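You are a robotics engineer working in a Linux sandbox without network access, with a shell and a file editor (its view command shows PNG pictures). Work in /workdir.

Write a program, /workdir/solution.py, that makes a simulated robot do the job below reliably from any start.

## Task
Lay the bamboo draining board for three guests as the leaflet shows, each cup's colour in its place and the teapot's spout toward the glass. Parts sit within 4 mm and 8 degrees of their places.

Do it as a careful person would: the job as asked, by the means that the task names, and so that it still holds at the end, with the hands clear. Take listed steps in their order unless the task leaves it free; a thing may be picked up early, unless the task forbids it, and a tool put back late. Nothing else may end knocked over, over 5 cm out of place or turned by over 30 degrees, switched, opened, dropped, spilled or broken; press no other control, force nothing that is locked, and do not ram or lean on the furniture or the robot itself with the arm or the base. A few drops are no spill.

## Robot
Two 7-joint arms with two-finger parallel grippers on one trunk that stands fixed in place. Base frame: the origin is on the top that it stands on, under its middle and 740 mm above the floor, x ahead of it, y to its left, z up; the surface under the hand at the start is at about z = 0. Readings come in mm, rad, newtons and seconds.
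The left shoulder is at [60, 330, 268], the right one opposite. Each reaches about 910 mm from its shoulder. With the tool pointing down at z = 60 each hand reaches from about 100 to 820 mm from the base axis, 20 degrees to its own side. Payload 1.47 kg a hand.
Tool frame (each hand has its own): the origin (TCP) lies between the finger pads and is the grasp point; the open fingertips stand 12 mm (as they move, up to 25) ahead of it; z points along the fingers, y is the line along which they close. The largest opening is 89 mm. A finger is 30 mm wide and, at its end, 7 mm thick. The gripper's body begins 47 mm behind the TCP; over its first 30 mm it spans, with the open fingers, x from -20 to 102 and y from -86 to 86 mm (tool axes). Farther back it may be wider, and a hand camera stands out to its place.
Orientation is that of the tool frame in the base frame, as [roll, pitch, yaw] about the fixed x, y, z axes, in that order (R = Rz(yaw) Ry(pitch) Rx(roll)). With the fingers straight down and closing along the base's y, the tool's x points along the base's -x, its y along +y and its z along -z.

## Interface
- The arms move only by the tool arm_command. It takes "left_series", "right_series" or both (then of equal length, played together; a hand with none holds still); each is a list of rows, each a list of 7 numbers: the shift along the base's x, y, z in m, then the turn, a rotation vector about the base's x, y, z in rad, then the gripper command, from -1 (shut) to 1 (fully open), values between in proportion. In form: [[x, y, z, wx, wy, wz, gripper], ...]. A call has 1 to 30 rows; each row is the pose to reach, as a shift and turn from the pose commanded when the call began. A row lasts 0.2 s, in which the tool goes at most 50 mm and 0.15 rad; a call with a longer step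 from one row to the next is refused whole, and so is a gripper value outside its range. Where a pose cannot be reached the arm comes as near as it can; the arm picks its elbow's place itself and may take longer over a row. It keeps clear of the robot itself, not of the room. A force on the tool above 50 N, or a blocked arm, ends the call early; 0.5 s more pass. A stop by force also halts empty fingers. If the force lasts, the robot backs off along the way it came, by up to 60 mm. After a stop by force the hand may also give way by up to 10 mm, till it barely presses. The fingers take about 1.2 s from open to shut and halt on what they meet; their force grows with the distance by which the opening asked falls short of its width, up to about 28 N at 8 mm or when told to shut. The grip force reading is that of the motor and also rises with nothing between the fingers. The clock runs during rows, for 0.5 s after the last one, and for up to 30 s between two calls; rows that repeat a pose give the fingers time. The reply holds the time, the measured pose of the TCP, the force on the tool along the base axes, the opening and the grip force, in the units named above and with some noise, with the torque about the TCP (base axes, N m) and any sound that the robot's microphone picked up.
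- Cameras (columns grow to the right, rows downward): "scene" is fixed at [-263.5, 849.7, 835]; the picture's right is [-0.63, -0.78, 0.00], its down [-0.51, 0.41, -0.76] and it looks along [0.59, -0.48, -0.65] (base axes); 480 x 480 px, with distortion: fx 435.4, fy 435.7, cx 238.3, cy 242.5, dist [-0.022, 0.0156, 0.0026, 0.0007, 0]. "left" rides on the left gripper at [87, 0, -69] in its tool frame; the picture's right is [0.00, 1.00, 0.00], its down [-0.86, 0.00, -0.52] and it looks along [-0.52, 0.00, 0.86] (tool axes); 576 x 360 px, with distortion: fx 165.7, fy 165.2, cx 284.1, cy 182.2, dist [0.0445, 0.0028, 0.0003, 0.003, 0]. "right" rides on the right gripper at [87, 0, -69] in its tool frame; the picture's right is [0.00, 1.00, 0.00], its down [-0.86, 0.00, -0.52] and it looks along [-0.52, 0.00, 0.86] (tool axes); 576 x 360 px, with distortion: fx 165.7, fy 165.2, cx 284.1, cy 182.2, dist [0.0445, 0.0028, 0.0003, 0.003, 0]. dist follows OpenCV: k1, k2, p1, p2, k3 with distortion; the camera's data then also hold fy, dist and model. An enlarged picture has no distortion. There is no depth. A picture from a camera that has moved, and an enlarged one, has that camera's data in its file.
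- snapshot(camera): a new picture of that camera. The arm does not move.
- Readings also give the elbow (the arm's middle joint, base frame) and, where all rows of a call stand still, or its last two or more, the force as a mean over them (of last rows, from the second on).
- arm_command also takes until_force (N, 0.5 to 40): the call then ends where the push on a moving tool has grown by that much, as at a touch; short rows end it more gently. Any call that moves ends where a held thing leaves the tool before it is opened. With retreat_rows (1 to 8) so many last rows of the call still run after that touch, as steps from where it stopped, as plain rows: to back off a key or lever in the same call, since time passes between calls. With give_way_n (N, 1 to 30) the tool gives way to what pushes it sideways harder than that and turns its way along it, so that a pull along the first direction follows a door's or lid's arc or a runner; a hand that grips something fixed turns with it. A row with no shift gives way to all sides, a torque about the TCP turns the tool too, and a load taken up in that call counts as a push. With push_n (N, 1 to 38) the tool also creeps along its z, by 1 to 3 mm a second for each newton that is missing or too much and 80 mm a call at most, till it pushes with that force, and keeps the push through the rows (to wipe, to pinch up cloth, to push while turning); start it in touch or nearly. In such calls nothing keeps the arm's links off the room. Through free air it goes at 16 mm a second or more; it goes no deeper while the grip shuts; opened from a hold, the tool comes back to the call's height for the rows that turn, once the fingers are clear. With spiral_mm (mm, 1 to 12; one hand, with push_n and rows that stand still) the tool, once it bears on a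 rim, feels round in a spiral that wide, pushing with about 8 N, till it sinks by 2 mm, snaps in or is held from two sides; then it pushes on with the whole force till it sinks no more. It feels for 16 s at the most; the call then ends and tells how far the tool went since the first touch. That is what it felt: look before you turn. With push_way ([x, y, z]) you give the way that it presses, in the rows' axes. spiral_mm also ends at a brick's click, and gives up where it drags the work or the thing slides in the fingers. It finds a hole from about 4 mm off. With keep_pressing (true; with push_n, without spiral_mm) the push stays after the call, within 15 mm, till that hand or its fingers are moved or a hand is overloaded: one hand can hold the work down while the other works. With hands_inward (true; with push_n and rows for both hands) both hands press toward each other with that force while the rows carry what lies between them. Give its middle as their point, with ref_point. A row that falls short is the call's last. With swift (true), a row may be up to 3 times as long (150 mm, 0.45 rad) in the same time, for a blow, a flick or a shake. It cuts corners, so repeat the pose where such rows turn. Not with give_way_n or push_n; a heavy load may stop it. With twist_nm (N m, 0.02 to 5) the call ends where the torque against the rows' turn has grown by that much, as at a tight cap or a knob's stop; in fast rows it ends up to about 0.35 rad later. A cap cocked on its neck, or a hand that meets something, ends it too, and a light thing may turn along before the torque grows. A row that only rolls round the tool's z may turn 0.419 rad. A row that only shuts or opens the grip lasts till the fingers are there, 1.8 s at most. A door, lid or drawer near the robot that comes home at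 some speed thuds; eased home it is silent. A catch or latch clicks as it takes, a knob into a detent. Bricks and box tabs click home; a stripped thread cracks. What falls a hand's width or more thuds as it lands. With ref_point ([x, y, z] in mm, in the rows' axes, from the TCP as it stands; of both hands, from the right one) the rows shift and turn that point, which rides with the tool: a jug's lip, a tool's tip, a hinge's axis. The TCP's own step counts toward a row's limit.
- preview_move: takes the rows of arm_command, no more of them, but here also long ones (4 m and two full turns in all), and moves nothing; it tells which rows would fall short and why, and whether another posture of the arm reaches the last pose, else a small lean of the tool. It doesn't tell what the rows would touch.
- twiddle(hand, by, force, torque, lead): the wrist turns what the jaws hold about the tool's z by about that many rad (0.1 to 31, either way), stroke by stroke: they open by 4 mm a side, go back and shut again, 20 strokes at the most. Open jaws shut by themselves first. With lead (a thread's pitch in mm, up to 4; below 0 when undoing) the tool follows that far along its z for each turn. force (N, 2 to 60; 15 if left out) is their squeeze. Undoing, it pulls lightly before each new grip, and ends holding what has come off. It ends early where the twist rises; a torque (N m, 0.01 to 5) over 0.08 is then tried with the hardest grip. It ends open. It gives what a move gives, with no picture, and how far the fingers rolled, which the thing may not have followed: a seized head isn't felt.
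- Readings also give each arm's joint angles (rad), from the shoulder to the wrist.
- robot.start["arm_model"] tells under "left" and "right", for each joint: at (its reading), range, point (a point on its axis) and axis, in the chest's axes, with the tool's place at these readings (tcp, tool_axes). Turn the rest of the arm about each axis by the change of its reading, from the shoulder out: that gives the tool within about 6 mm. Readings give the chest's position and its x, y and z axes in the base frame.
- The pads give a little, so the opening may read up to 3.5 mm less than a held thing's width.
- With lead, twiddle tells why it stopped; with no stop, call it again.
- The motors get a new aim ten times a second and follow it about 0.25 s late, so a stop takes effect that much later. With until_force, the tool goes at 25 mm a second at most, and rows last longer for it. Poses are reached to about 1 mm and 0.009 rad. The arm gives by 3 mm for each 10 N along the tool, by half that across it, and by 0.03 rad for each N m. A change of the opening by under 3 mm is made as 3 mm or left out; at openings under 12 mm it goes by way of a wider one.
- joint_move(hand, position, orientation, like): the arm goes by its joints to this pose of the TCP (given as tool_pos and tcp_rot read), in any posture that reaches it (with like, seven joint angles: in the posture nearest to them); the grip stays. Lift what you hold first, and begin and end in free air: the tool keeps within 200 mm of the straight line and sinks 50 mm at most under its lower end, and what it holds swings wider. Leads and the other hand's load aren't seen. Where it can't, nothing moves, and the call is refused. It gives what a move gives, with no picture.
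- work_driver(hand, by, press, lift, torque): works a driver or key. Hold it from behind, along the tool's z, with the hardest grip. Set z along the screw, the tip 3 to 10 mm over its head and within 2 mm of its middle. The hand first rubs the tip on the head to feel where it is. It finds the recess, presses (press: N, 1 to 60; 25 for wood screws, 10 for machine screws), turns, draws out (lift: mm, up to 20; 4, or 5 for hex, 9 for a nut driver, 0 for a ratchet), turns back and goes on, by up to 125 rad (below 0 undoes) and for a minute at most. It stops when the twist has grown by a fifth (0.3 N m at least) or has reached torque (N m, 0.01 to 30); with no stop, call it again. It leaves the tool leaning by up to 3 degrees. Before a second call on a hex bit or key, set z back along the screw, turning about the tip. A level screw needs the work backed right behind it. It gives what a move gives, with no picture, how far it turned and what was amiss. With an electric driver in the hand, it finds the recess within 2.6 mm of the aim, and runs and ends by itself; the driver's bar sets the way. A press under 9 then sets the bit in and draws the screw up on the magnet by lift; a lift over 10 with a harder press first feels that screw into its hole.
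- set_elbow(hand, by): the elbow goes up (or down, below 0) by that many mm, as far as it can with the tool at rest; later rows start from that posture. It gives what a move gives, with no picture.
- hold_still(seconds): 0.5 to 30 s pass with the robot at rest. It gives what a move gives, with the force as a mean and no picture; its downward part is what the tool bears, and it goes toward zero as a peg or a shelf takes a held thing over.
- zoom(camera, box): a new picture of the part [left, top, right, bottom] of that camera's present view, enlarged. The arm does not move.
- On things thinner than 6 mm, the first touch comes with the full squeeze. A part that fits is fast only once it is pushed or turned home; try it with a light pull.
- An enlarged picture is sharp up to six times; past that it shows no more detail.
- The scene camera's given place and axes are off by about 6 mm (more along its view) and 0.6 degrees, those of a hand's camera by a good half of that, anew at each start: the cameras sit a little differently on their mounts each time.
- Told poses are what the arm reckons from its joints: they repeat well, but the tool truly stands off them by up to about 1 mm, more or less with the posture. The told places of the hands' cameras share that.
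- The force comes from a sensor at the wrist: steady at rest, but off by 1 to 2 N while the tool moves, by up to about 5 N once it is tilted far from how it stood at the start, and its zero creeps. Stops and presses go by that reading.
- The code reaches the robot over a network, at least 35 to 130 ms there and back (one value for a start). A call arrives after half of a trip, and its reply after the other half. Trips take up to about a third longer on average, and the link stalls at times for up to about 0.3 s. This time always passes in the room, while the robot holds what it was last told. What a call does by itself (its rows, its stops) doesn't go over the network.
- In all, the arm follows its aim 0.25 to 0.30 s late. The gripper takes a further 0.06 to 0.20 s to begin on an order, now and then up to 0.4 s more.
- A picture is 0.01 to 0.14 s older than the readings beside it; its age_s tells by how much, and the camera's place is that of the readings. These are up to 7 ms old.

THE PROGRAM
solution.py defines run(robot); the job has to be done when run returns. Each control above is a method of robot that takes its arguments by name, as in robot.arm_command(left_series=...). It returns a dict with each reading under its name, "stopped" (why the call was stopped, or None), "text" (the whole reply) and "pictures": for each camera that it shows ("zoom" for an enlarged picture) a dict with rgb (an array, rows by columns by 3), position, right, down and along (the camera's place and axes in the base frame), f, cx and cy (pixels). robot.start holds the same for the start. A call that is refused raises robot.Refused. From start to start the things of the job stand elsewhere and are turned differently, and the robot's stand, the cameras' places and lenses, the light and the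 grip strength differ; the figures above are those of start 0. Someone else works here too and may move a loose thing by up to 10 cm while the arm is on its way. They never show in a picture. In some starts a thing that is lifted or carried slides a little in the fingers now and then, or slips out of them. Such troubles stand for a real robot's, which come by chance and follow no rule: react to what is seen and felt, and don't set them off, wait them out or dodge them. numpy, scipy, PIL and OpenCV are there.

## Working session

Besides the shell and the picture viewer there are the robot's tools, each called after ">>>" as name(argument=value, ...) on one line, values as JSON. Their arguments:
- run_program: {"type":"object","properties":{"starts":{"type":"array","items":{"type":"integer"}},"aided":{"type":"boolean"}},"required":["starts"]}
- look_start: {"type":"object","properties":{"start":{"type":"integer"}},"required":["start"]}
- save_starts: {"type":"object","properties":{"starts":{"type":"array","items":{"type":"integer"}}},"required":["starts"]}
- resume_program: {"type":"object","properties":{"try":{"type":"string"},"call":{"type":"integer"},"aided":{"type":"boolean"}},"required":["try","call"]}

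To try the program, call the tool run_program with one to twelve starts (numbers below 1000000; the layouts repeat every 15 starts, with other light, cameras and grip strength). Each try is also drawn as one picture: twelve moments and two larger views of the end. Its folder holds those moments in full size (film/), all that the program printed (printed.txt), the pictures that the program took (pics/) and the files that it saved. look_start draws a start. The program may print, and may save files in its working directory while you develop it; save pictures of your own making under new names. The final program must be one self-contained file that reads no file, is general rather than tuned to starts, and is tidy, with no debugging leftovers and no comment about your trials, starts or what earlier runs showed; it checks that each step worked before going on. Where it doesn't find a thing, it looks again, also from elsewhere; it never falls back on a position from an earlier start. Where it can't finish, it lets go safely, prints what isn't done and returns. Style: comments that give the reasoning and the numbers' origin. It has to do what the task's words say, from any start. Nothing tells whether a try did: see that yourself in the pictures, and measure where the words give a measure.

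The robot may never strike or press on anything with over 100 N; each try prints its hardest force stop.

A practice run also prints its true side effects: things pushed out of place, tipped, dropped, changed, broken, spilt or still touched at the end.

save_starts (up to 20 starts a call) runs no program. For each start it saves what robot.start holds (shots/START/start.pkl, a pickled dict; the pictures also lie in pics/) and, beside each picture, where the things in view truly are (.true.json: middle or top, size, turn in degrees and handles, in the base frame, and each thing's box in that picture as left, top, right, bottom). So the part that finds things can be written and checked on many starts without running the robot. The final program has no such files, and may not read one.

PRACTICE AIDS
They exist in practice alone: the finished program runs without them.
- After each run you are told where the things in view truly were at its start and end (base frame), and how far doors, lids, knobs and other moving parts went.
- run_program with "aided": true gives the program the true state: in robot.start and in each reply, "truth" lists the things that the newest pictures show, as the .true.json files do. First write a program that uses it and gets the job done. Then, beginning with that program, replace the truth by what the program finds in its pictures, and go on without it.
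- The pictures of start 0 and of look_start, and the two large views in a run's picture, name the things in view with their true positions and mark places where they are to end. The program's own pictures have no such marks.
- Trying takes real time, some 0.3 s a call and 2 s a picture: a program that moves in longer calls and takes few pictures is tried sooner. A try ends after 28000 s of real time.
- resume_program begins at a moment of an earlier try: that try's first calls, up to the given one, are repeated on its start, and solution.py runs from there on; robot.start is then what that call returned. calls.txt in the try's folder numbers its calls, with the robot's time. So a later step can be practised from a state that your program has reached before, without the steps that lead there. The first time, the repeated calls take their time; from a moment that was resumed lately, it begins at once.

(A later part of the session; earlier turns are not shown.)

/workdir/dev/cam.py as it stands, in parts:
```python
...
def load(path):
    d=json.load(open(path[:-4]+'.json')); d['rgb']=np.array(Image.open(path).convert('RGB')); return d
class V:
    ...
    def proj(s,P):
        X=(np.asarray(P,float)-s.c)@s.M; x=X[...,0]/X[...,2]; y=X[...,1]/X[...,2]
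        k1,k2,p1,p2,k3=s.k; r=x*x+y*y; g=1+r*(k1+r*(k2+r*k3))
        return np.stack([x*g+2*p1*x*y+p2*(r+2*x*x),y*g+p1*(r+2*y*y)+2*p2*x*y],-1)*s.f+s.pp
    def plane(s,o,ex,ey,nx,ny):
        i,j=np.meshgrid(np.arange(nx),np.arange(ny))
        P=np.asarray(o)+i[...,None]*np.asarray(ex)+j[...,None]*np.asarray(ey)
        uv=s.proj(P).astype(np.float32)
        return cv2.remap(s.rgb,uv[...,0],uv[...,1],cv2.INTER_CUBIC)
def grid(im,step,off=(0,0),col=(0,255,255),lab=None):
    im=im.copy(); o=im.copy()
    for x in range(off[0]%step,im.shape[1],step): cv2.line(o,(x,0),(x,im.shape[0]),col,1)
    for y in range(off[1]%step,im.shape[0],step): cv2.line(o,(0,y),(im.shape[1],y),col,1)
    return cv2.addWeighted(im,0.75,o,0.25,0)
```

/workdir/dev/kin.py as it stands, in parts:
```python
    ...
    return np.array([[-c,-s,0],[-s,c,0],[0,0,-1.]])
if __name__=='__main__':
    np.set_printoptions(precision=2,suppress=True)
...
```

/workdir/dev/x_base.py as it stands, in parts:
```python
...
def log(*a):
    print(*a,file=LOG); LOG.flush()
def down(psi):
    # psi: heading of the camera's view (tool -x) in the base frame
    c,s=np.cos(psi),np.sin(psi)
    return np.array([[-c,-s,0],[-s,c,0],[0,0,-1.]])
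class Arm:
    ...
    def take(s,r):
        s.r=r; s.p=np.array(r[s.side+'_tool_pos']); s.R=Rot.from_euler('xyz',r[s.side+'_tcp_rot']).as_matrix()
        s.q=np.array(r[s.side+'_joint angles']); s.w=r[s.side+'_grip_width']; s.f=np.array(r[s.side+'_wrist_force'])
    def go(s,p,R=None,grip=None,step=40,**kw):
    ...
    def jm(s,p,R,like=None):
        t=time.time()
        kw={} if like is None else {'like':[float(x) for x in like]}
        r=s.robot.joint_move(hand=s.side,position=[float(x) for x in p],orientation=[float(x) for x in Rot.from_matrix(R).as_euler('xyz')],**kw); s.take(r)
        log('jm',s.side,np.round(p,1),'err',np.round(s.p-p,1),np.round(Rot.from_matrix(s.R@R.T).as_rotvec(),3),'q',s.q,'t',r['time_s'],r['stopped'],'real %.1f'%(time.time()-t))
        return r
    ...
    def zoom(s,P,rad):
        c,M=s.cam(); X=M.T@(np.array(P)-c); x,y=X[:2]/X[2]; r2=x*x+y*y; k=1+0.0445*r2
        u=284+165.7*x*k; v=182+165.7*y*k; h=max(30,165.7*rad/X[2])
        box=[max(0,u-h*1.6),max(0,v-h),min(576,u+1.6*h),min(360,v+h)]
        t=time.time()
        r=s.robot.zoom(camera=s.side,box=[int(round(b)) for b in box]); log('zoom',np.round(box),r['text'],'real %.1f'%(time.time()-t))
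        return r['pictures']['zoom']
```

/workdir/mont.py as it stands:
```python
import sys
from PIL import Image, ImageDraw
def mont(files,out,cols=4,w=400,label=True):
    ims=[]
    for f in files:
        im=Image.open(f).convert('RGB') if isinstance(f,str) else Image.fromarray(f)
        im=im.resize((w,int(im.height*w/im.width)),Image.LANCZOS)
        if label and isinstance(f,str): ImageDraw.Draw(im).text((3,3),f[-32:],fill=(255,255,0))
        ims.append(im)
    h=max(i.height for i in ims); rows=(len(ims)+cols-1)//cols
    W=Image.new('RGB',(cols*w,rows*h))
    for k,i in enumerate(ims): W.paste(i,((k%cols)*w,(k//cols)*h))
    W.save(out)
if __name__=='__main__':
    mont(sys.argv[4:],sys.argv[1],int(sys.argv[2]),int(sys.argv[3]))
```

```bash
cd /workdir; d=$(ls -d runs/* | tail -1); cut -c1-330 $d/log.txt
```

```text
go left [380. 420. 330.] err [ 1.6 -0.7  0. ] [ 0.001 -0.     0.001] q [ 0.663 -0.682 -0.656  2.196 -0.401  1.522 -3.   ] f [ 0.8  0.1 -0.4] w 88.7 t 2.8 None [] real 1.7
jm left [265.1 588.5 200. ] err [-0.1  0.   0.3] [ 0.001 -0.    -0.005] q [-0.918 -0.452  0.016  2.557  0.009  1.037 -0.012] t 7.8 None real 3.6
{'stopped': None, 'text': "left hand would fall short: row 1 (row 1: the arm would meet the robot's body; short by 43.0 mm and 0.0 rad; another posture of the arm reaches the last pose)", 'left hand would fall short': "row 1 (row 1: the arm would meet the robot's body; short by 43.0 mm and 0.0 rad; another posture of the arm rea
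0 0 200 every row is in reach
0 0 170 left hand would fall short: row 1 (row 1: joint 4 at its end (1 is at the shoulder); short by 12.0 mm and 0.0 rad; another posture of the arm reaches the last pose)
0 0 140 left hand would fall short: row 1 (row 1: joint 4 at its end (1 is at the shoulder); short by 53.0 mm and 0.0 rad; another posture of the arm reaches the last pose)
0 0 110 left hand would fall short: row 1 (row 1: joint 2, 4 at its end (1 is at the shoulder); short by 71.0 mm and 0.0 rad; no clear posture reaches the last pose from here; it does with the tool turned by [-0.262, -0.035, 0.0] rad about the base axes)
0 10 200 every row is in reach
0 10 170 every row is in reach
0 10 140 every row is in reach
0 10 110 left hand would fall short: row 1 (row 1: joint 4 at its end (1 is at the shoulder); short by 36.0 mm and 0.017 rad; no clear posture reaches the last pose from here; it does with the tool turned by [-0.157, -0.209, 0.052] rad about the base axes)
0 20 200 every row is in reach
0 20 170 every row is in reach
0 20 140 every row is in reach
0 20 110 every row is in reach
0 30 200 every row is in reach
0 30 170 every row is in reach
0 30 140 every row is in reach
0 30 110 every row is in reach
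1.57 0 200 every row is in reach
1.57 0 170 left hand would fall short: row 1 (row 1: the arm would meet the robot's body; short by 14.0 mm and 0.087 rad; another posture of the arm reaches the last pose)
1.57 0 140 left hand would fall short: row 1 (row 1: joint 4 at its end (1 is at the shoulder); short by 48.0 mm and 0.279 rad; no clear posture reaches the last pose from here; it does with the tool turned by [-0.419, 0.332, 0.0] rad about the base axes)
1.57 0 110 left hand would fall short: row 1 (row 1: joint 4 at its end (1 is at the shoulder); short by 74.0 mm and 0.401 rad; no clear posture reaches the last pose from here)
1.57 10 200 every row is in reach
1.57 10 170 every row is in reach
1.57 10 140 left hand would fall short: row 1 (row 1: the arm would meet the robot's body; short by 15.0 mm and 0.087 rad; no clear posture reaches the last pose from here; it does with the tool turned by [-0.209, 0.157, 0.0] rad about the base axes)
1.57 10 110 left hand would fall short: row 1 (row 1: the arm would meet the robot's body; short by 45.0 mm and 0.244 rad; no clear posture reaches the last pose from here)
1.57 20 200 every row is in reach
1.57 20 170 every row is in reach
1.57 20 140 every row is in reach
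1.57 20 110 left hand would fall short: row 1 (row 1: the arm would meet the robot's body; short by 30.0 mm and 0.157 rad; no clear posture reaches the last pose from here)
1.57 30 200 every row is in reach
1.57 30 170 every row is in reach
1.57 30 140 every row is in reach
1.57 30 110 left hand would fall short: row 1 (row 1: the arm would meet the robot's body; short by 27.0 mm and 0.157 rad; no clear posture reaches the last pose from here)
start [265.  588.5 200.3]
[0, 0, 0] [-0.1  0.  -0.1] [-3.141, -0.001, 0.895] 11.8
[1, 0, 0] [ 0.4  0.  -0.2] [-3.141, 0.0, 0.895] 12.6
[1, 0, 0] [ 0.  -0.6 -0.2] [-3.141, -0.001, 0.895] 13.5
[0.5, 0, 0] [ 0.2  0.4 -0.1] [-3.141, 0.0, 0.895] 14.3
[0.5, 0, 0] [ 0.5 -0.4 -0.3] [-3.141, -0.001, 0.895] 15.2
[0, 0.5, 0] [-0.2  0.   0.1] [-3.141, 0.0, 0.895] 16.0
[0, 0.5, 0] [ 0.4  0.3 -0.3] [-3.141, 0.0, 0.895] 16.9
[0, -1, 0] [ 0.5 -0.2 -0.2] [-3.141, -0.001, 0.895] 17.7
[-3, 0, 0] [ 0.2 -0.6 -0.2] [-3.141, -0.001, 0.895] 18.6
[0, 0, 0] [ 0.4 -0.6 -0.2] [-3.141, 0.0, 0.895] 19.4
[0, 0, 0] [ 0.4 -0.6 -0.2] [-3.141, -0.001, 0.895] 20.2
[30, 0, 0] [ 0.5 -0.7 -0.5] [-3.141, 0.0, 0.895] 21.1
[0, 0, 0] [ 0.4 -0.6 -0.5] [3.14, -0.001, 0.895] 21.9
[-30, 0, 0] [ 0.6 -0.1 -0.3] [3.14, -0.003, 0.893] 22.8
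[0, 0, 0] [ 0.5 -0.1 -0.4] [-3.142, -0.002, 0.896] 23.6
[0, 0, -40] [ 0.  -0.6 -0.2] [3.14, 0.002, 0.895] 24.5
[0, 0, 0] [ 0.1 -0.4  0.3] [3.14, -0.002, 0.895] 25.3
[0, 0, 40] [ 0.1 -0.1  0.3] [-3.141, -0.005, 0.896] 26.2
[0, 0, 0] [ 0.2  0.1 -0.2] [3.141, -0.002, 0.896] 27.0
0.8 79.9 0.0 28.3
0.5 66.8 0.1 29.6
0.2 52.7 0.0 31.0
0 44.8 0.1 32.1
-0.2 36.0 0.1 33.2
-0.5 22.0 0.1 34.6
-0.8 7.9 0.0 35.7
-1 0.0 22.4 37.1
```

```bash
cd /workdir
python3 mont.py pics/a.png 3 576 runs/007_start1/pics/000_left.png $(ls runs/007_start1/pics/0*left.png | tail -8 | sed -n '2p;3p;5p;6p;8p'); python3 -c "
from PIL import Image
im=Image.open('pics/a.png').point(lambda v:int(255*(v/255)**0.5)); im.save('pics/a.png')"
```

```text
(no output)
```

View /workdir/pics/a.png

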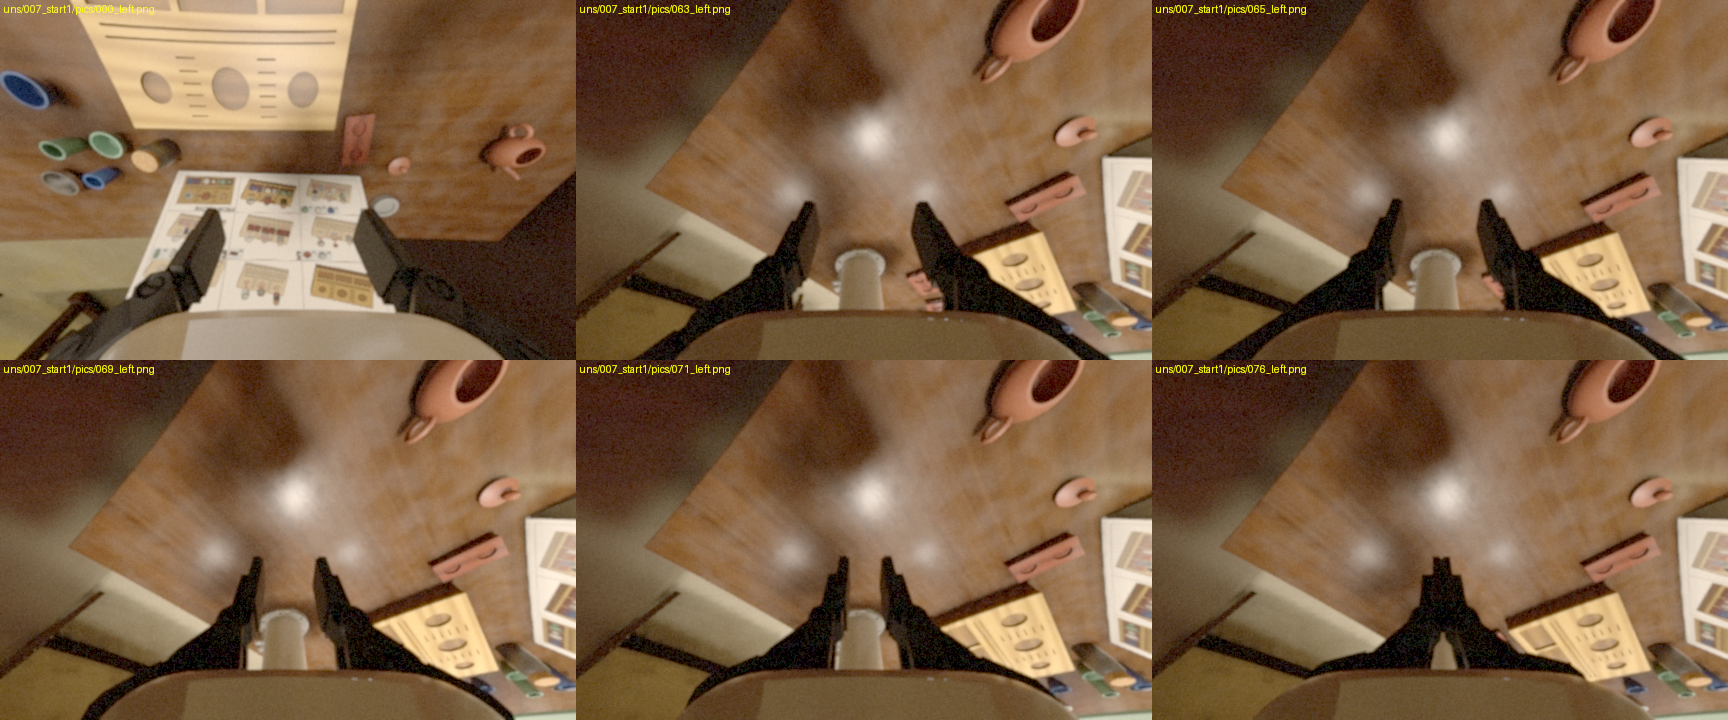

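```bash
cd /workdir; cat > dev/x4.py <<'E'
BASE={'left':np.array([60,330,0.]),'right':np.array([60,-330,0.])}
def like(side,p,psi):
    d=np.array(p)-BASE[side]; az=np.arctan2(d[1],d[0]); j7=(psi-az)%(2*np.pi)-np.pi
    return [az*(-1 if side=='left' else 1),-0.3,0,2.0,0,1.3,j7]
def station(a,p,j7):
    d=np.array(p)-BASE[a.side]; az=np.arctan2(d[1],d[0]); psi=az+np.pi+j7
    return np.array(p,float),psi
def roll(a,psi,turn):
    n=int(np.ceil(abs(turn)/0.4))
    r=a.robot.arm_command(**{a.side+'_series':[[0,0,0,0,0,turn*k/n,a.grip] for k in range(1,n+1)]}); a.take(r); log('roll',turn,a.q,r['time_s'])
def run(robot):
    T=robot.start['truth']; A={k:Arm(robot,k) for k in ('left','right')}
    b=[t for t in T if 'board' in t['name']][0]; c=np.array(b['centre'])
    a=A['left']; p,psi=station(a,[340,400,330],0); a.go([a.p[0],a.p[1],330]); a.jm(p,down(psi),like('left',p,psi))
    a=A['right']; p=np.array([300,-330,330.]); a.go([a.p[0],a.p[1],330]); 
    sc=robot.start['pictures']['scene']; v=p-sc['position']; head=np.arctan2(v[1],v[0])
    a.jm(p,down(head+np.pi),like('right',p,head+np.pi))
    a.go([300,-330,130])
    def zs(P,h):
        P=np.array(P)-sc['position']; z=P@sc['along']
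        u=sc['cx']+sc['f']*(P@sc['right'])/z; v=sc['cy']+sc['f']*(P@sc['down'])/z; h=sc['f']*h/z
        robot.zoom(camera='scene',box=[int(max(0,u-h)),int(max(0,v-h)),int(min(480,u+h)),int(min(480,v+h))]); log('scene',a.p,a.R.round(3).tolist(),a.w)
    for g in (1,0.6,0.25,-0.2,-0.65):
        a.go(a.p,grip=g); zs(a.p+[0,0,40],100)
    zs(a.p+[0,0,130],200)
    roll(a,0,np.pi/2); zs(a.p+[0,0,40],110); zs(a.p+[0,0,130],200)
    a.go([300,-330,330],grip=1)
    for side in ('right','left'):
        a=A[side]
        p,psi=station(a,[330,c[1],190],-2.2); a.go([330,c[1],330]); 
        a.jm([330,c[1],300],down(psi),like(side,p,psi)); a.go(p)
        for k in range(4):
            if k: roll(a,0,4.4/3)
            robot.snapshot(camera=side)
            for box in ([40,0,284,152],[284,0,528,152],[162,110,406,262]): robot.zoom(camera=side,box=box)
        a.go([330,c[1],330])
        sg=1 if side=='left' else -1
        for dy in (150,430):
            p,psi=station(a,[370,c[1]+sg*dy,340],-2.1); a.jm(p,down(psi),like(side,p,psi))
            for k in range(3):
                if k: roll(a,0,2.1)
                robot.snapshot(camera=side)
                for box in ([28,0,284,160],[284,0,540,160],[28,130,284,290],[284,130,540,290]): robot.zoom(camera=side,box=box)
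E
cat dev/x_base.py dev/x4.py > solution.py
```

```text
(no output)
```

>>> run_program(starts=[10], aided=true)

```text
start 10: the program ran to its end; ended at 88 s after 138 calls; force stops 0; side effects: none; picture: runs/008_start10/film.png
truly, at the start (base frame, mm): bamboo draining board middle [320.0, 10.0, 18.0], turned -90.0 degrees; green tasting cup middle [168.0, -247.0, 16.0], turned -80.0 degrees; oblong coaster middle [345.0, 250.0, 9.0], turned 178.0 degrees; white aroma cup middle [377.0, -230.0, 25.0], turned 111.0 degrees; white tasting cup middle [434.0, -298.0, 16.0], turned -171.0 degrees; oblong coaster middle [500.0, 299.0, 9.0], turned 31.0 degrees; blue aroma cup middle [486.0, -217.0, 25.0], turned 154.0 degrees; blue tasting cup middle [251.0, -306.0, 16.0], turned -128.0 degrees; stone pot rest middle [339.0, 334.0, 9.0], turned -92.0 degrees; small clay teapot middle [519.0, 430.0, 25.0], turned -78.0 degrees; small clay lid middle [355.0, 445.0, 15.0], turned 59.0 degrees; glass sharing cup middle [224.0, -397.0, 33.0], turned -18.0 degrees; steel leaf sieve middle [373.0, -453.0, 13.0], turned 8.0 degrees; black leaf jar middle [355.0, -347.0, 37.0], turned 72.0 degrees; leaflet middle [646.0, 19.0, 133.0], turned -90.0 degrees
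truly, at the end (base frame, mm): bamboo draining board middle [320.0, 10.0, 18.0], turned -90.0 degrees; oblong coaster middle [167.0, 297.0, 9.0], turned 104.0 degrees; green aroma cup middle [105.0, -80.0, 25.0], turned -114.0 degrees; green tasting cup middle [168.0, -247.0, 16.0], turned -80.0 degrees; oblong coaster middle [345.0, 250.0, 9.0], turned 178.0 degrees; white aroma cup middle [377.0, -230.0, 25.0], turned 111.0 degrees; white tasting cup middle [434.0, -298.0, 16.0], turned -171.0 degrees; oblong coaster middle [500.0, 299.0, 9.0], turned 31.0 degrees; blue aroma cup middle [486.0, -217.0, 25.0], turned 154.0 degrees; blue tasting cup middle [251.0, -306.0, 16.0], turned -128.0 degrees; stone pot rest middle [339.0, 334.0, 9.0], turned -92.0 degrees; small clay teapot middle [519.0, 430.0, 25.0], turned -78.0 degrees; small clay lid middle [355.0, 445.0, 15.0], turned 59.0 degrees; glass sharing cup middle [224.0, -397.0, 33.0], turned -18.0 degrees; steel leaf sieve middle [373.0, -453.0, 13.0], turned 8.0 degrees; black leaf jar middle [355.0, -347.0, 37.0], turned 72.0 degrees
```

```bash
cd /workdir; d=$(ls -d runs/* | tail -1); cut -c1-200 $d/log.txt; ls $d/pics | grep png | tr '\n' ' '
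```

```text
go left [462.6  20.5 330. ] err [-0.3  0.3 -0.1] [0. 0. 0.] q [ 0.417  0.101  0.255  1.632 -0.026  1.41  -2.468] f [ 0.5  0.6 -0.3] w 88.9 t 1.0 None [] real 0.7
jm left [340. 400. 330.] err [-0.3  0.  -0.2] [ 0.004 -0.001 -0.001] q [-2.390e-01 -6.530e-01 -2.000e-03  2.321e+00 -5.000e-03  1.473e+00
  3.000e-03] t 4.6 None real 2.3
go right [ 336.6 -317.9  330. ] err [ 0.1  0.  -0.4] [0. 0. 0.] q [ 1.124 -0.97  -0.634  2.299 -0.506  1.696 -2.477] f [ 0.4 -0.1 -0.1] w 88.9 t 5.4 None [] real 0.6
jm right [ 300. -330.  330.] err [0.  0.1 0.4] [-0.001  0.003 -0.003] q [ 0.995 -1.056 -0.529  2.374 -0.461  1.74  -0.435] t 8.5 None real 2.1
go right [ 300. -330.  130.] err [-0.4  0.6 -0.4] [-0.    -0.001 -0.001] q [ 0.89  -1.087 -0.911  2.882 -0.824  1.258 -0.393] f [0.2 0.2 0.4] w 88.9 t 10.5 None [] real 1.2
go right [ 299.6 -329.4  129.6] err [ 0.  -0.2  0.2] [0. 0. 0.] q [ 0.89  -1.087 -0.909  2.882 -0.826  1.258 -0.393] f [0.4 0.3 0. ] w 88.9 t 11.3 None [] real 1.0
scene [ 299.6 -329.6  129.8] [[0.483, 0.876, -0.002], [0.876, -0.483, -0.001], [-0.002, -0.002, -1.0]] 88.9
go right [ 299.6 -329.6  129.8] err [0.1 0.  0. ] [-0.     0.     0.008] q [ 0.89  -1.089 -0.911  2.882 -0.826  1.26  -0.4  ] f [ 0.4  0.2 -0.2] w 70.7 t 12.6 None [] real 0.8
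scene [ 299.7 -329.6  129.8] [[0.476, 0.88, -0.002], [0.88, -0.476, -0.001], [-0.002, -0.002, -1.0]] 70.7
go right [ 299.7 -329.6  129.8] err [-0.1  0.  -0.1] [0. 0. 0.] q [ 0.89  -1.089 -0.911  2.882 -0.826  1.26  -0.4  ] f [ 0.5  0.4 -0.3] w 55.9 t 13.9 None [] real 0.7
scene [ 299.6 -329.6  129.7] [[0.476, 0.88, -0.002], [0.88, -0.476, -0.001], [-0.002, -0.002, -1.0]] 55.9
go right [ 299.6 -329.6  129.7] err [0. 0. 0.] [0. 0. 0.] q [ 0.89  -1.089 -0.911  2.882 -0.826  1.26  -0.4  ] f [0.3 0.3 0. ] w 36.1 t 15.5 None [] real 0.8
scene [ 299.6 -329.6  129.7] [[0.476, 0.88, -0.002], [0.88, -0.476, -0.001], [-0.002, -0.002, -1.0]] 36.1
go right [ 299.6 -329.6  129.7] err [0. 0. 0.] [0. 0. 0.] q [ 0.89  -1.089 -0.911  2.882 -0.826  1.258 -0.4  ] f [0.3 0.4 0. ] w 16.0 t 17.0 None [] real 0.8
scene [ 299.6 -329.6  129.7] [[0.476, 0.88, -0.002], [0.88, -0.476, -0.001], [-0.002, -0.002, -1.0]] 16.0
scene [ 299.6 -329.6  129.7] [[0.476, 0.88, -0.002], [0.88, -0.476, -0.001], [-0.002, -0.002, -1.0]] 16.0
roll 1.5707963267948966 [ 1.098 -1.367 -1.042  2.848 -1.011  1.52  -1.798] 18.8
scene [ 299.8 -330.4  130. ] [[-0.879, 0.477, -0.001], [0.477, 0.879, -0.001], [0.0, -0.002, -1.0]] 16.0
scene [ 299.8 -330.4  130. ] [[-0.879, 0.477, -0.001], [0.477, 0.879, -0.001], [0.0, -0.002, -1.0]] 16.0
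go right [ 300. -330.  330.] err [-0.1  0.1 -0.2] [ 0.002 -0.003  0.   ] q [ 1.251 -1.201 -0.593  2.354 -0.578  1.866 -1.82 ] f [ 0.1  0.1 -0.4] w 88.9 t 20.8 None [] real 1.3
go right [330.  10. 330.] err [0.4 0.  0.3] [-0.003  0.002 -0.005] q [ 1.716 -0.209 -0.731  1.909 -0.143  1.393 -1.618] f [0.2 0.2 0.4] w 88.9 t 23.2 None [] real 1.9
jm right [330.  10. 300.] err [-0.4  0.2  0.2] [ 0.    -0.002  0.003] q [ 0.323  0.513  0.934  1.347  2.733 -1.477 -0.616] t 28.3 None real 3.7
go right [330.  10. 190.] err [-0.2 -0.6 -0.1] [0. 0. 0.] q [ 0.293  0.553  0.895  1.623  2.683 -1.189 -0.555] f [ 0.  -0.1  0.3] w 88.9 t 29.5 None [] real 1.5
roll 1.4666666666666668 [ 0.108  0.745  1.269  1.66   2.407 -1.299 -1.796] 31.3
roll 1.4666666666666668 [ 0.045  0.986  1.541  1.702  2.143 -1.471 -3.067] 33.1
roll 1.4666666666666668 [ 0.056  1.211  1.724  1.733  1.95  -1.655 -3.061] 34.3
go right [330.  10. 330.] err [  -2.3   -1.2 -129.3] [ 0.006 -0.004 -0.009] q [ 0.051  1.194  1.744  1.733  1.965 -1.662 -3.051] f [ 0.  -0.1 -0.1] w 88.9 t 35.5 None [] real 0.6
jm right [ 370. -140.  340.] err [ 0.1  0.2 -0.1] [0.003 0.002 0.002] q [ 2.644 -1.534 -0.682  1.953 -1.094  2.351 -3.061] t 41.1 None real 3.4
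roll 2.1 [ 3.021 -1.752 -0.398  1.908 -1.251  2.724 -3.063] 42.4
roll 2.1 [ 3.021 -1.751 -0.401  1.908 -1.251  2.724 -3.061] 43.7
jm right [ 370. -420.  340.] err [-0.1 -0.5 -0.5] [-0.004  0.002 -0.001] q [ 1.634 -1.463 -0.696  2.075 -0.944  2.239 -3.06 ] t 46.5 None real 1.5
roll 2.1 [ 2.18  -1.775 -0.36   1.988 -1.07   2.733 -3.061] 48.0
roll 2.1 [ 2.178 -1.773 -0.361  1.988 -1.072  2.733 -3.061] 49.3
go left [330.  10. 330.] err [0.6 0.1 0.3] [-0.002  0.001  0.002] q [-0.108 -0.323  0.831  1.957  0.239  1.414  0.904] f [ 0.5  0.3 -0.2] w 88.9 t 53.2 None [] real 2.1
jm left [330.  10. 300.] err [ 0.1  0.6 -0.3] [-0.002  0.002  0.002] q [ 0.824 -0.206  0.04   2.053  0.01   1.293 -2.208] t 58.3 None real 3.6
go left [330.  10. 190.] err [-0.3 -0.2  0.5] [ 0.001  0.    -0.   ] q [ 0.819 -0.124  0.051  2.29   0.009  0.976 -2.204] f [ 0.3 -0.1  0.1] w 88.9 t 59.5 None [] real 1.0
roll 1.4666666666666668 [ 0.714 -0.127  0.154  2.292  0.024  0.976 -0.745] 61.4
roll 1.4666666666666668 [ 0.609 -0.127  0.255  2.288  0.038  0.976  0.707] 63.1
roll 1.4666666666666668 [ 0.503 -0.133  0.358  2.29   0.056  0.974  2.162] 64.9
go left [330.  10. 330.] err [-0.3  0.7  0. ] [ 0.    -0.    -0.004] q [ 0.583 -0.216  0.255  1.97   0.056  1.379  2.152] f [ 0.2  0.3 -0.4] w 88.9 t 66.8 None [] real 1.5
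jm left [370. 160. 340.] err [ 0.3 -0.3 -0.2] [ 0.002 -0.002  0.003] q [ 0.592 -0.424 -0.07   2.131 -0.031  1.433 -2.066] t 72.3 None real 3.7
roll 2.1 [ 0.218 -0.438  0.222  2.129  0.094  1.44  -0.089] 74.6
roll 2.1 [-0.218 -0.517  0.543  2.121  0.262  1.477  1.843] 76.8
jm left [370. 440. 340.] err [0.  0.3 0.3] [-0.002 -0.    -0.002] q [-0.291 -0.506 -0.038  2.192 -0.017  1.456 -2.084] t 82.5 None real 3.0
roll 2.1 [-0.747 -0.536  0.298  2.19   0.154  1.468 -0.157] 84.8
roll 2.1 [-1.274 -0.693  0.642  2.175  0.393  1.553  1.686] 87.1
000_left.png 000_right.png 000_scene.png 009_zoom.png 011_zoom.png 013_zoom.png 015_zoom.png 018_zoom.png 019_zoom.png 021_zoom.png 022_zoom.png 029_right.png 030_zoom.png 031_zoom.png 032_zoom.png 034_right.png 035_zoom.png 036_zoom.png 037_zoom.png 039_right.png 040_zoom.png 041_zoom.png 043_zoom.png 045_right.png 046_zoom.png 047_zoom.png 048_zoom.png 052_right.png 053_zoom.png 054_zoom.png 055_zoom.png 056_zoom.png 058_right.png 059_zoom.png 060_zoom.png 061_zoom.png 062_zoom.png 064_right.png 065_zoom.png 066_zoom.png 067_zoom.png 068_zoom.png 071_right.png 072_zoom.png 073_zoom.png 074_zoom.png 075_zoom.png 077_right.png 078_zoom.png 079_zoom.png 080_zoom.png 081_zoom.png 083_right.png 084_zoom.png 085_zoom.png 086_zoom.png 087_zoom.png 093_left.png 094_zoom.png 095_zoom.png 096_zoom.png 098_left.png 099_zoom.png 100_zoom.png 101_zoom.png 103_left.png 104_zoom.png 106_zoom.png 107_zoom.png 109_left.png 110_zoom.png 111_zoom.png 112_zoom.png 116_left.png 117_zoom.png 118_zoom.png 119_zoom.png 120_zoom.png 122_left.png 123_zoom.png 124_zoom.png 125_zoom.png 126_zoom.png 128_left.png 129_zoom.png 130_zoom.png 131_zoom.png 132_zoom.png 135_left.png 136_zoom.png 137_zoom.png 138_zoom.png 139_zoom.png 141_left.png 142_zoom.png 143_zoom.png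 144_zoom.png 145_zoom.png 147_left.png 148_zoom.png 149_zoom.png 151_zoom.png 152_zoom.png 
```

```bash
cd /workdir
cat > dev/m2.py <<'E'
import sys; sys.path.insert(0,'dev')
from cam import *
out=[]
p=np.array([299.6,-329.6,129.7]); y=np.array([0.88,-0.476,0]); 
for k in (9,11,13,15,18,21):
    v=V(load(f'runs/008_start10/pics/{k:03d}_zoom.png'))
    im=v.plane(p-y*120+[0,0,120],y*0.4,[0,0,-0.4],600,425)
    im=(255*(im/255.)**0.5).astype(np.uint8)
    out.append(grid(im,50,(0,0)))
Image.fromarray(np.vstack([np.hstack(out[:3]),np.hstack(out[3:])])).save('pics/a.png')
out=[]
for k in (19,22):
    v=V(load(f'runs/008_start10/pics/{k:03d}_zoom.png'))
    im=v.plane(p-y*200+[0,0,320],y*0.8,[0,0,-0.8],500,450)
    im=(255*(im/255.)**0.7).astype(np.uint8)
    out.append(grid(im,25,(0,0)))
Image.fromarray(np.hstack(out)).save('pics/b.png')
E
python3 dev/m2.py
```

```text
(no output)
```

View /workdir/pics/a.png

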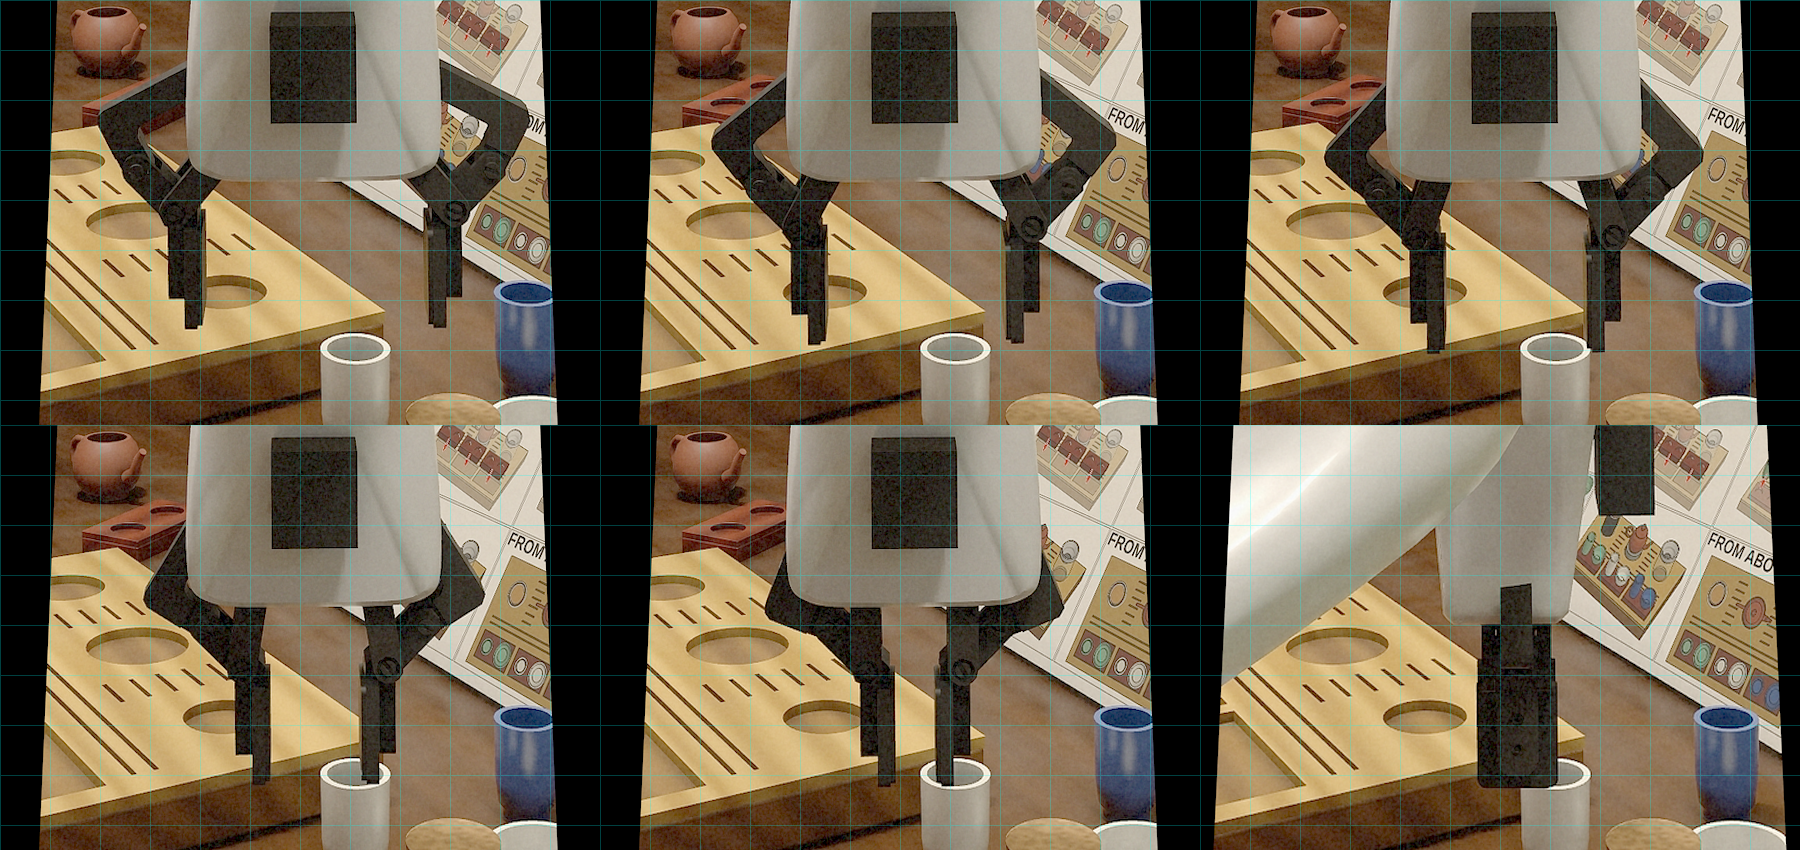

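View /workdir/pics/b.png

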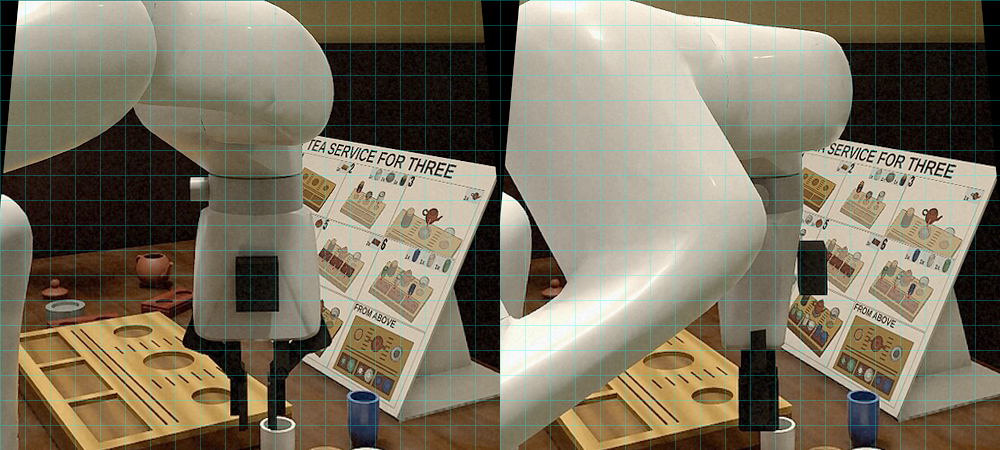

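```bash
cd /workdir
cat > dev/m3.py <<'E'
import sys; sys.path.insert(0,'dev')
from cam import *
out=[]
for k in ('116_left','122_left','128_left','135_left','141_left','147_left'):
    v=V(load(f'runs/008_start10/pics/{k}.png'))
    im=v.plane([900,1000,0],[0,-2.5,0],[-2.5,0,0],600,480)
    im=(255*(im/255.)**0.6).astype(np.uint8)
    out.append(grid(im,40,(0,0)))
Image.fromarray(np.vstack([np.hstack(out[:3]),np.hstack(out[3:])])).save('pics/a.png')
E
python3 dev/m3.py;  python3 mont.py pics/b.png 3 576 runs/008_start10/pics/{116,122,128,135,141,147}_left.png
```

```text
(no output)
```

View /workdir/pics/a.png

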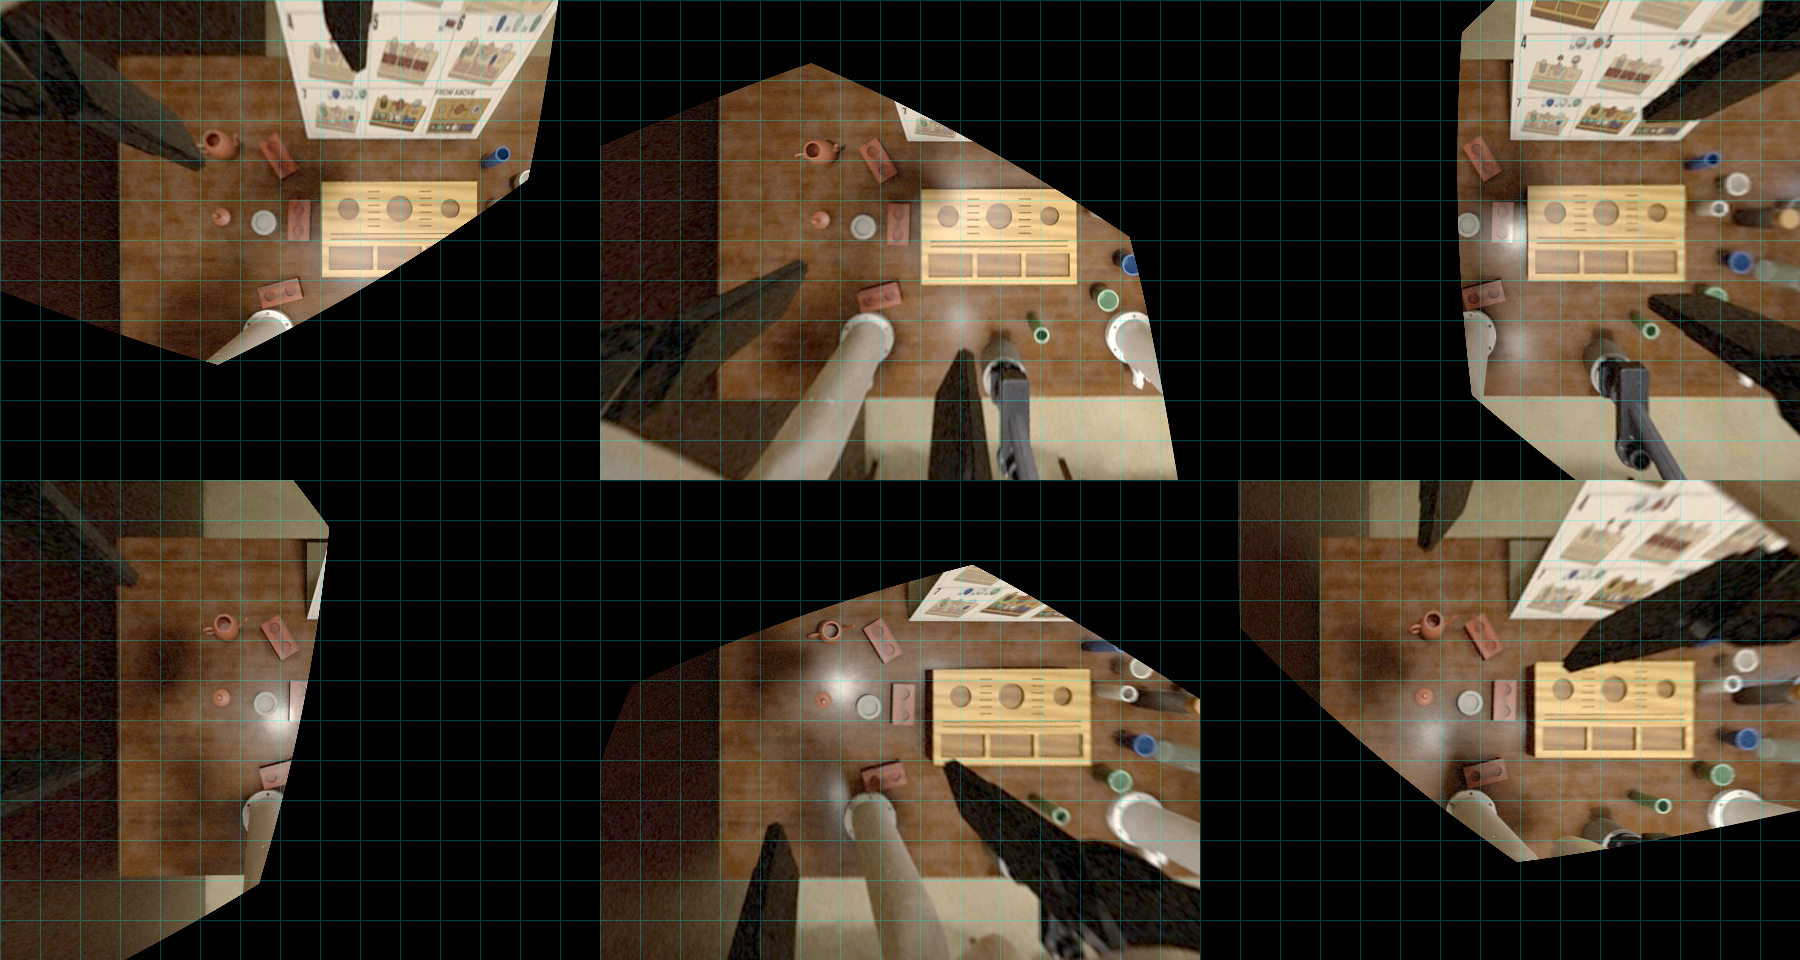

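```bash
cd /workdir
cat > dev/fitdev.py <<'E'
import sys; sys.path.insert(0,'/workdir/dev')
from cam import *
np.set_printoptions(precision=2,suppress=True,linewidth=200)
def prep(v):
    g=cv2.GaussianBlur(np.sqrt(v.rgb.astype(np.float32)+8),(0,0),1.0)
    v.gx=cv2.Sobel(g,cv2.CV_32F,1,0,scale=1/8); v.gy=cv2.Sobel(g,cv2.CV_32F,0,1,scale=1/8)
    v.noise=np.median(np.sqrt((v.gx**2+v.gy**2).sum(2))); return v
def circle(r,z,c=(0,0),n=None):
    n=n or int(max(24,2*np.pi*r/2)); a=np.arange(n)*2*np.pi/n
    return np.c_[c[0]+r*np.cos(a),c[1]+r*np.sin(a),np.full(n,z)],np.c_[-np.sin(a),np.cos(a),np.zeros(n)]
def line(a,b,n):
    a,b=np.array(a,float),np.array(b,float); t=(np.arange(n)+.5)/n
    return a+t[:,None]*(b-a),np.tile((b-a)/np.linalg.norm(b-a),(n,1))
def rect(l,w,z,c=(0,0),nl=20,nw=10):
    k=[(c[0]+sx*l/2,c[1]+sy*w/2,z) for sx,sy in ((-1,-1),(1,-1),(1,1),(-1,1))]
    return cat([line(k[i],k[(i+1)%4],(nl,nw)[i%2]) for i in range(4)])
def cat(L): return np.vstack([l[0] for l in L]),np.vstack([l[1] for l in L])
def put(E,x,y,yaw,z=0):
    R=Rot.from_euler('z',yaw).as_matrix(); return E[0]@R.T+[x,y,z],E[1]@R.T
def seek(v,uv,n,reach):
    R=int(np.ceil(reach))+1; s=np.arange(-R,R+1.)
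    q=(uv[:,None]+s[None,:,None]*n[:,None]).astype(np.float32)
    d=cv2.remap(v.gx,q[...,0],q[...,1],cv2.INTER_LINEAR)*n[:,None,:1]+cv2.remap(v.gy,q[...,0],q[...,1],cv2.INTER_LINEAR)*n[:,None,1:]
    m=np.linalg.norm(d,axis=2); c=m[:,1:-1]; pk=(c>=m[:,:-2])&(c>m[:,2:])
    sc=c*pk*np.exp(-(s[1:-1]/reach)**2); k=sc.argmax(1); i=np.arange(len(uv))
    a,b,e=m[i,k],m[i,k+1],m[i,k+2]
    off=s[k+1]+0.5*(a-e)/np.minimum(a-2*b+e,-1e-9)*pk[i,k]
    w=pk[i,k]*b**2/(b**2+(4*v.noise)**2)
    h,wd=v.rgb.shape[:2]; w=w*((uv[:,0]>3)&(uv[:,0]<wd-4)&(uv[:,1]>3)&(uv[:,1]<h-4))
    return off,w
def fit(fn,x0,views,reaches,prior=None,verbose=False):
    # fn(x,i)->(V, P, T)
    x=np.array(x0,float); prior=np.full(len(x),100.) if prior is None else np.array(prior,float)
    for reach in reaches:
        J=[];r=[];W=[]
        for i,v in enumerate(views):
            c,P,T=fn(x,i); uv=c.proj(P); t=c.proj(P+T*0.1)-uv; t/=np.linalg.norm(t,axis=1)[:,None]; n=np.c_[-t[:,1],t[:,0]]
            off,w=seek(v,uv,n,reach); w=w*(((P-c.c)@c.M[:,2])>10)
            Ji=[]
            for k in range(len(x)):
                y=x.copy(); y[k]+=1e-4; c2,P2,_=fn(y,i); Ji.append(((c2.proj(P2)-uv)*n).sum(1)/1e-4)
            J.append(np.array(Ji).T); r.append(off); W.append(w)
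        J=np.vstack(J); r=np.concatenate(r); W=np.concatenate(W); dx=np.zeros(len(x))
        for it in range(6):
            e=r-J@dx; w=W/(1+(e/max(0.5,reach/4))**2)**2 if it else W
            H=J.T@(J*w[:,None])+np.diag(1/prior**2); dx=np.linalg.solve(H,J.T@(w*r)+(np.array(x0)-x)/prior**2)
        x=x+dx; e=r-J@dx
    if verbose: print('  rms px',np.sqrt((w*e*e).sum()/w.sum()).round(3),'n',w.sum().round(),'of',(W>0).sum())
    return x
def board(s):
    L=[rect(360,220,35,nl=60,nw=40)]
    for u,d in ((-s[0],s[2]),(0,s[3]),(s[0],s[4])): L.append(circle(d/2,35,(u,s[1]),48))
    for u in (-s[5],0,s[5]): L.append(rect(s[7],s[8],35,(u,s[6])))
    for u in (-60,60):
        for k in range(6): L.append(rect(28,s[9],35,(u,8+16*k),6,1))
    for vv in (-10,-22): L.append(rect(320,s[9],35,(0,vv),40,1))
    return cat(L)
S0=[118,48,50.4,60.4,44.4,113,-66,102.4,54.4,3]
def draw(v,c,P,scale=1):
    im=cv2.resize((255*(v.rgb/255.)**0.6).astype(np.uint8),None,fx=scale,fy=scale,interpolation=cv2.INTER_CUBIC)
    for u in (c.proj(P)+.5)*scale-.5:
        if np.all(np.abs(u)<5000): cv2.circle(im,(int(u[0]*16),int(u[1]*16)),12,(0,255,255),-1,cv2.LINE_AA,4)
    return im
E
cat > dev/m4.py <<'E'
from fitdev import *
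def calib(files,b0,free_shape=False,free_f=False):
    vs=[prep(V(load(f))) for f in files]
    def fn(x,i):
        c=V(vs[i].d,np.r_[x[3:6],x[6:9]/1000]); 
        c.f=c.f*(1+x[9]/1000)
        return (c,*put(board(x[10:]),x[0],x[1],x[2]/1000))
    x0=np.r_[b0[0],b0[1],np.radians(b0[2])*1000,np.zeros(7),S0]
    pr=np.r_[[100]*3,[4]*3,[7]*3,10 if free_f else 1e-4,[1 if free_shape else 1e-4]*10]
    x=fit(fn,x0,vs,[25,16,10,6,4,3,2,2],pr,True)
    print('board',x[:2],np.degrees(x[2]/1000).round(2),'mount',x[3:9],'f',x[9].round(2)); 
    if free_shape: print(x[10:])
    # each view alone: where does it put the board (6 dof)?
    for i in range(len(vs)):
        c=fn(x,i)[0]; E=board(x[10:])
        def f1(y,_):
            R=Rot.from_rotvec(y[3:]/1000).as_matrix()@Rot.from_euler('z',x[2]/1000).as_matrix()
            return c,(E[0]-[0,0,35])@R.T+[x[0],x[1],35]+y[:3],E[1]@R.T
        print('   ',fit(f1,np.zeros(6),[vs[i]],[3,2,2]))
    return x
if __name__=='__main__':
    d='runs/008_start10/pics/'
    L=[d+f'{k:03d}_zoom.png' for k in (94,95,96,99,100,101,104,106,107,110,111,112)]
    calib(L,(320,10,-90),True,True)
    R=[d+f'{k:03d}_zoom.png' for k in (30,31,32,35,36,37,40,41,43,46,47,48)]
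    calib(R,(320,10,-90),True,True)
E
cd /workdir; PYTHONPATH=dev python3 dev/m4.py
```

```text
Traceback (most recent call last):
  File "/workdir/dev/m4.py", line 1, in <module>
    from fitdev import *
  File "/workdir/dev/fitdev.py", line 2, in <module>
    from cam import *
  File "/workdir/dev/cam.py", line 1, in <module>
    import json, numpy as np, cv2
ModuleNotFoundError: No module named 'cv2'
```

```bash
cd /workdir; echo $PYTHONPATH; python3 dev/m4.py
```

```text
  rms px 0.19 n 2718.0 of 4054
board [321.3    8.93] -89.75 mount [-0.2   1.28 -5.93  4.85  0.69 -0.65] f -0.04
[117.9   47.86  50.5   60.43  44.63 112.89 -65.77 102.75  54.53   2.67]
    [-0.02 -0.04  0.19 -0.41 -4.89 -0.11]
    [-0.01  0.19 -0.16 -0.01 -2.89  0.93]
    [-0.01  0.08  0.13 -1.1  -0.09  0.41]
    [ 0.1  -0.1  -0.6  -0.55 -7.16 -0.69]
    [ 0.12 -0.23  0.4  -0.67 -4.56 -0.51]
    [ 0.01 -0.33  0.16 -1.2  -1.88 -0.01]
    [-0.09 -0.08 -0.19  0.1  -3.32 -0.55]
    [-0.13  0.13 -0.26 -2.23 -2.53  0.34]
    [-0.19  0.02 -0.12 -0.35 -0.93 -0.47]
    [-0.03  0.25 -0.15 -3.43  0.75 -0.09]
    [-0.01  0.37 -0.72 -2.17 -9.83 -0.73]
    [ 0.04  0.58  0.21 -1.1  -2.21 -0.52]
  rms px 0.218 n 1759.0 of 3538
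board [318.68  10.09] -90.2 mount [-1.58  6.05  2.6   0.84 -1.25 -0.74] f 8.88
[117.78  49.28  50.55  60.35  44.48 112.7  -64.57 102.73  54.6    0.01]
    [ 0.14  1.44  0.45 -6.29 -2.15 -0.95]
    [  0.13   1.45   0.8    1.54 -21.93  -1.15]
    [ 0.11  1.51  0.74  2.99 -4.22 -1.09]
    [ 0.03 -0.06  0.04  0.34 -0.77 -1.01]
    [-0.16 -0.22 -0.56 -0.67 -2.92  0.8 ]
    [-0.07 -0.07 -0.03  1.02 -1.61 -0.62]
    [  0.19  -0.1    0.46  -5.11 -25.56   2.42]
    [  0.26  -0.08  -2.86   2.6  -47.28   3.26]
    [ 0.16 -0.11 -0.3  -1.31  2.14  0.27]
    [ -0.56  -0.37  -0.9   -5.89 -21.03   3.41]
    [ -0.25  -0.42  -3.42   4.43 -41.16   6.02]
    [-0.56 -0.33 -0.85 -3.12  3.68  1.83]
```

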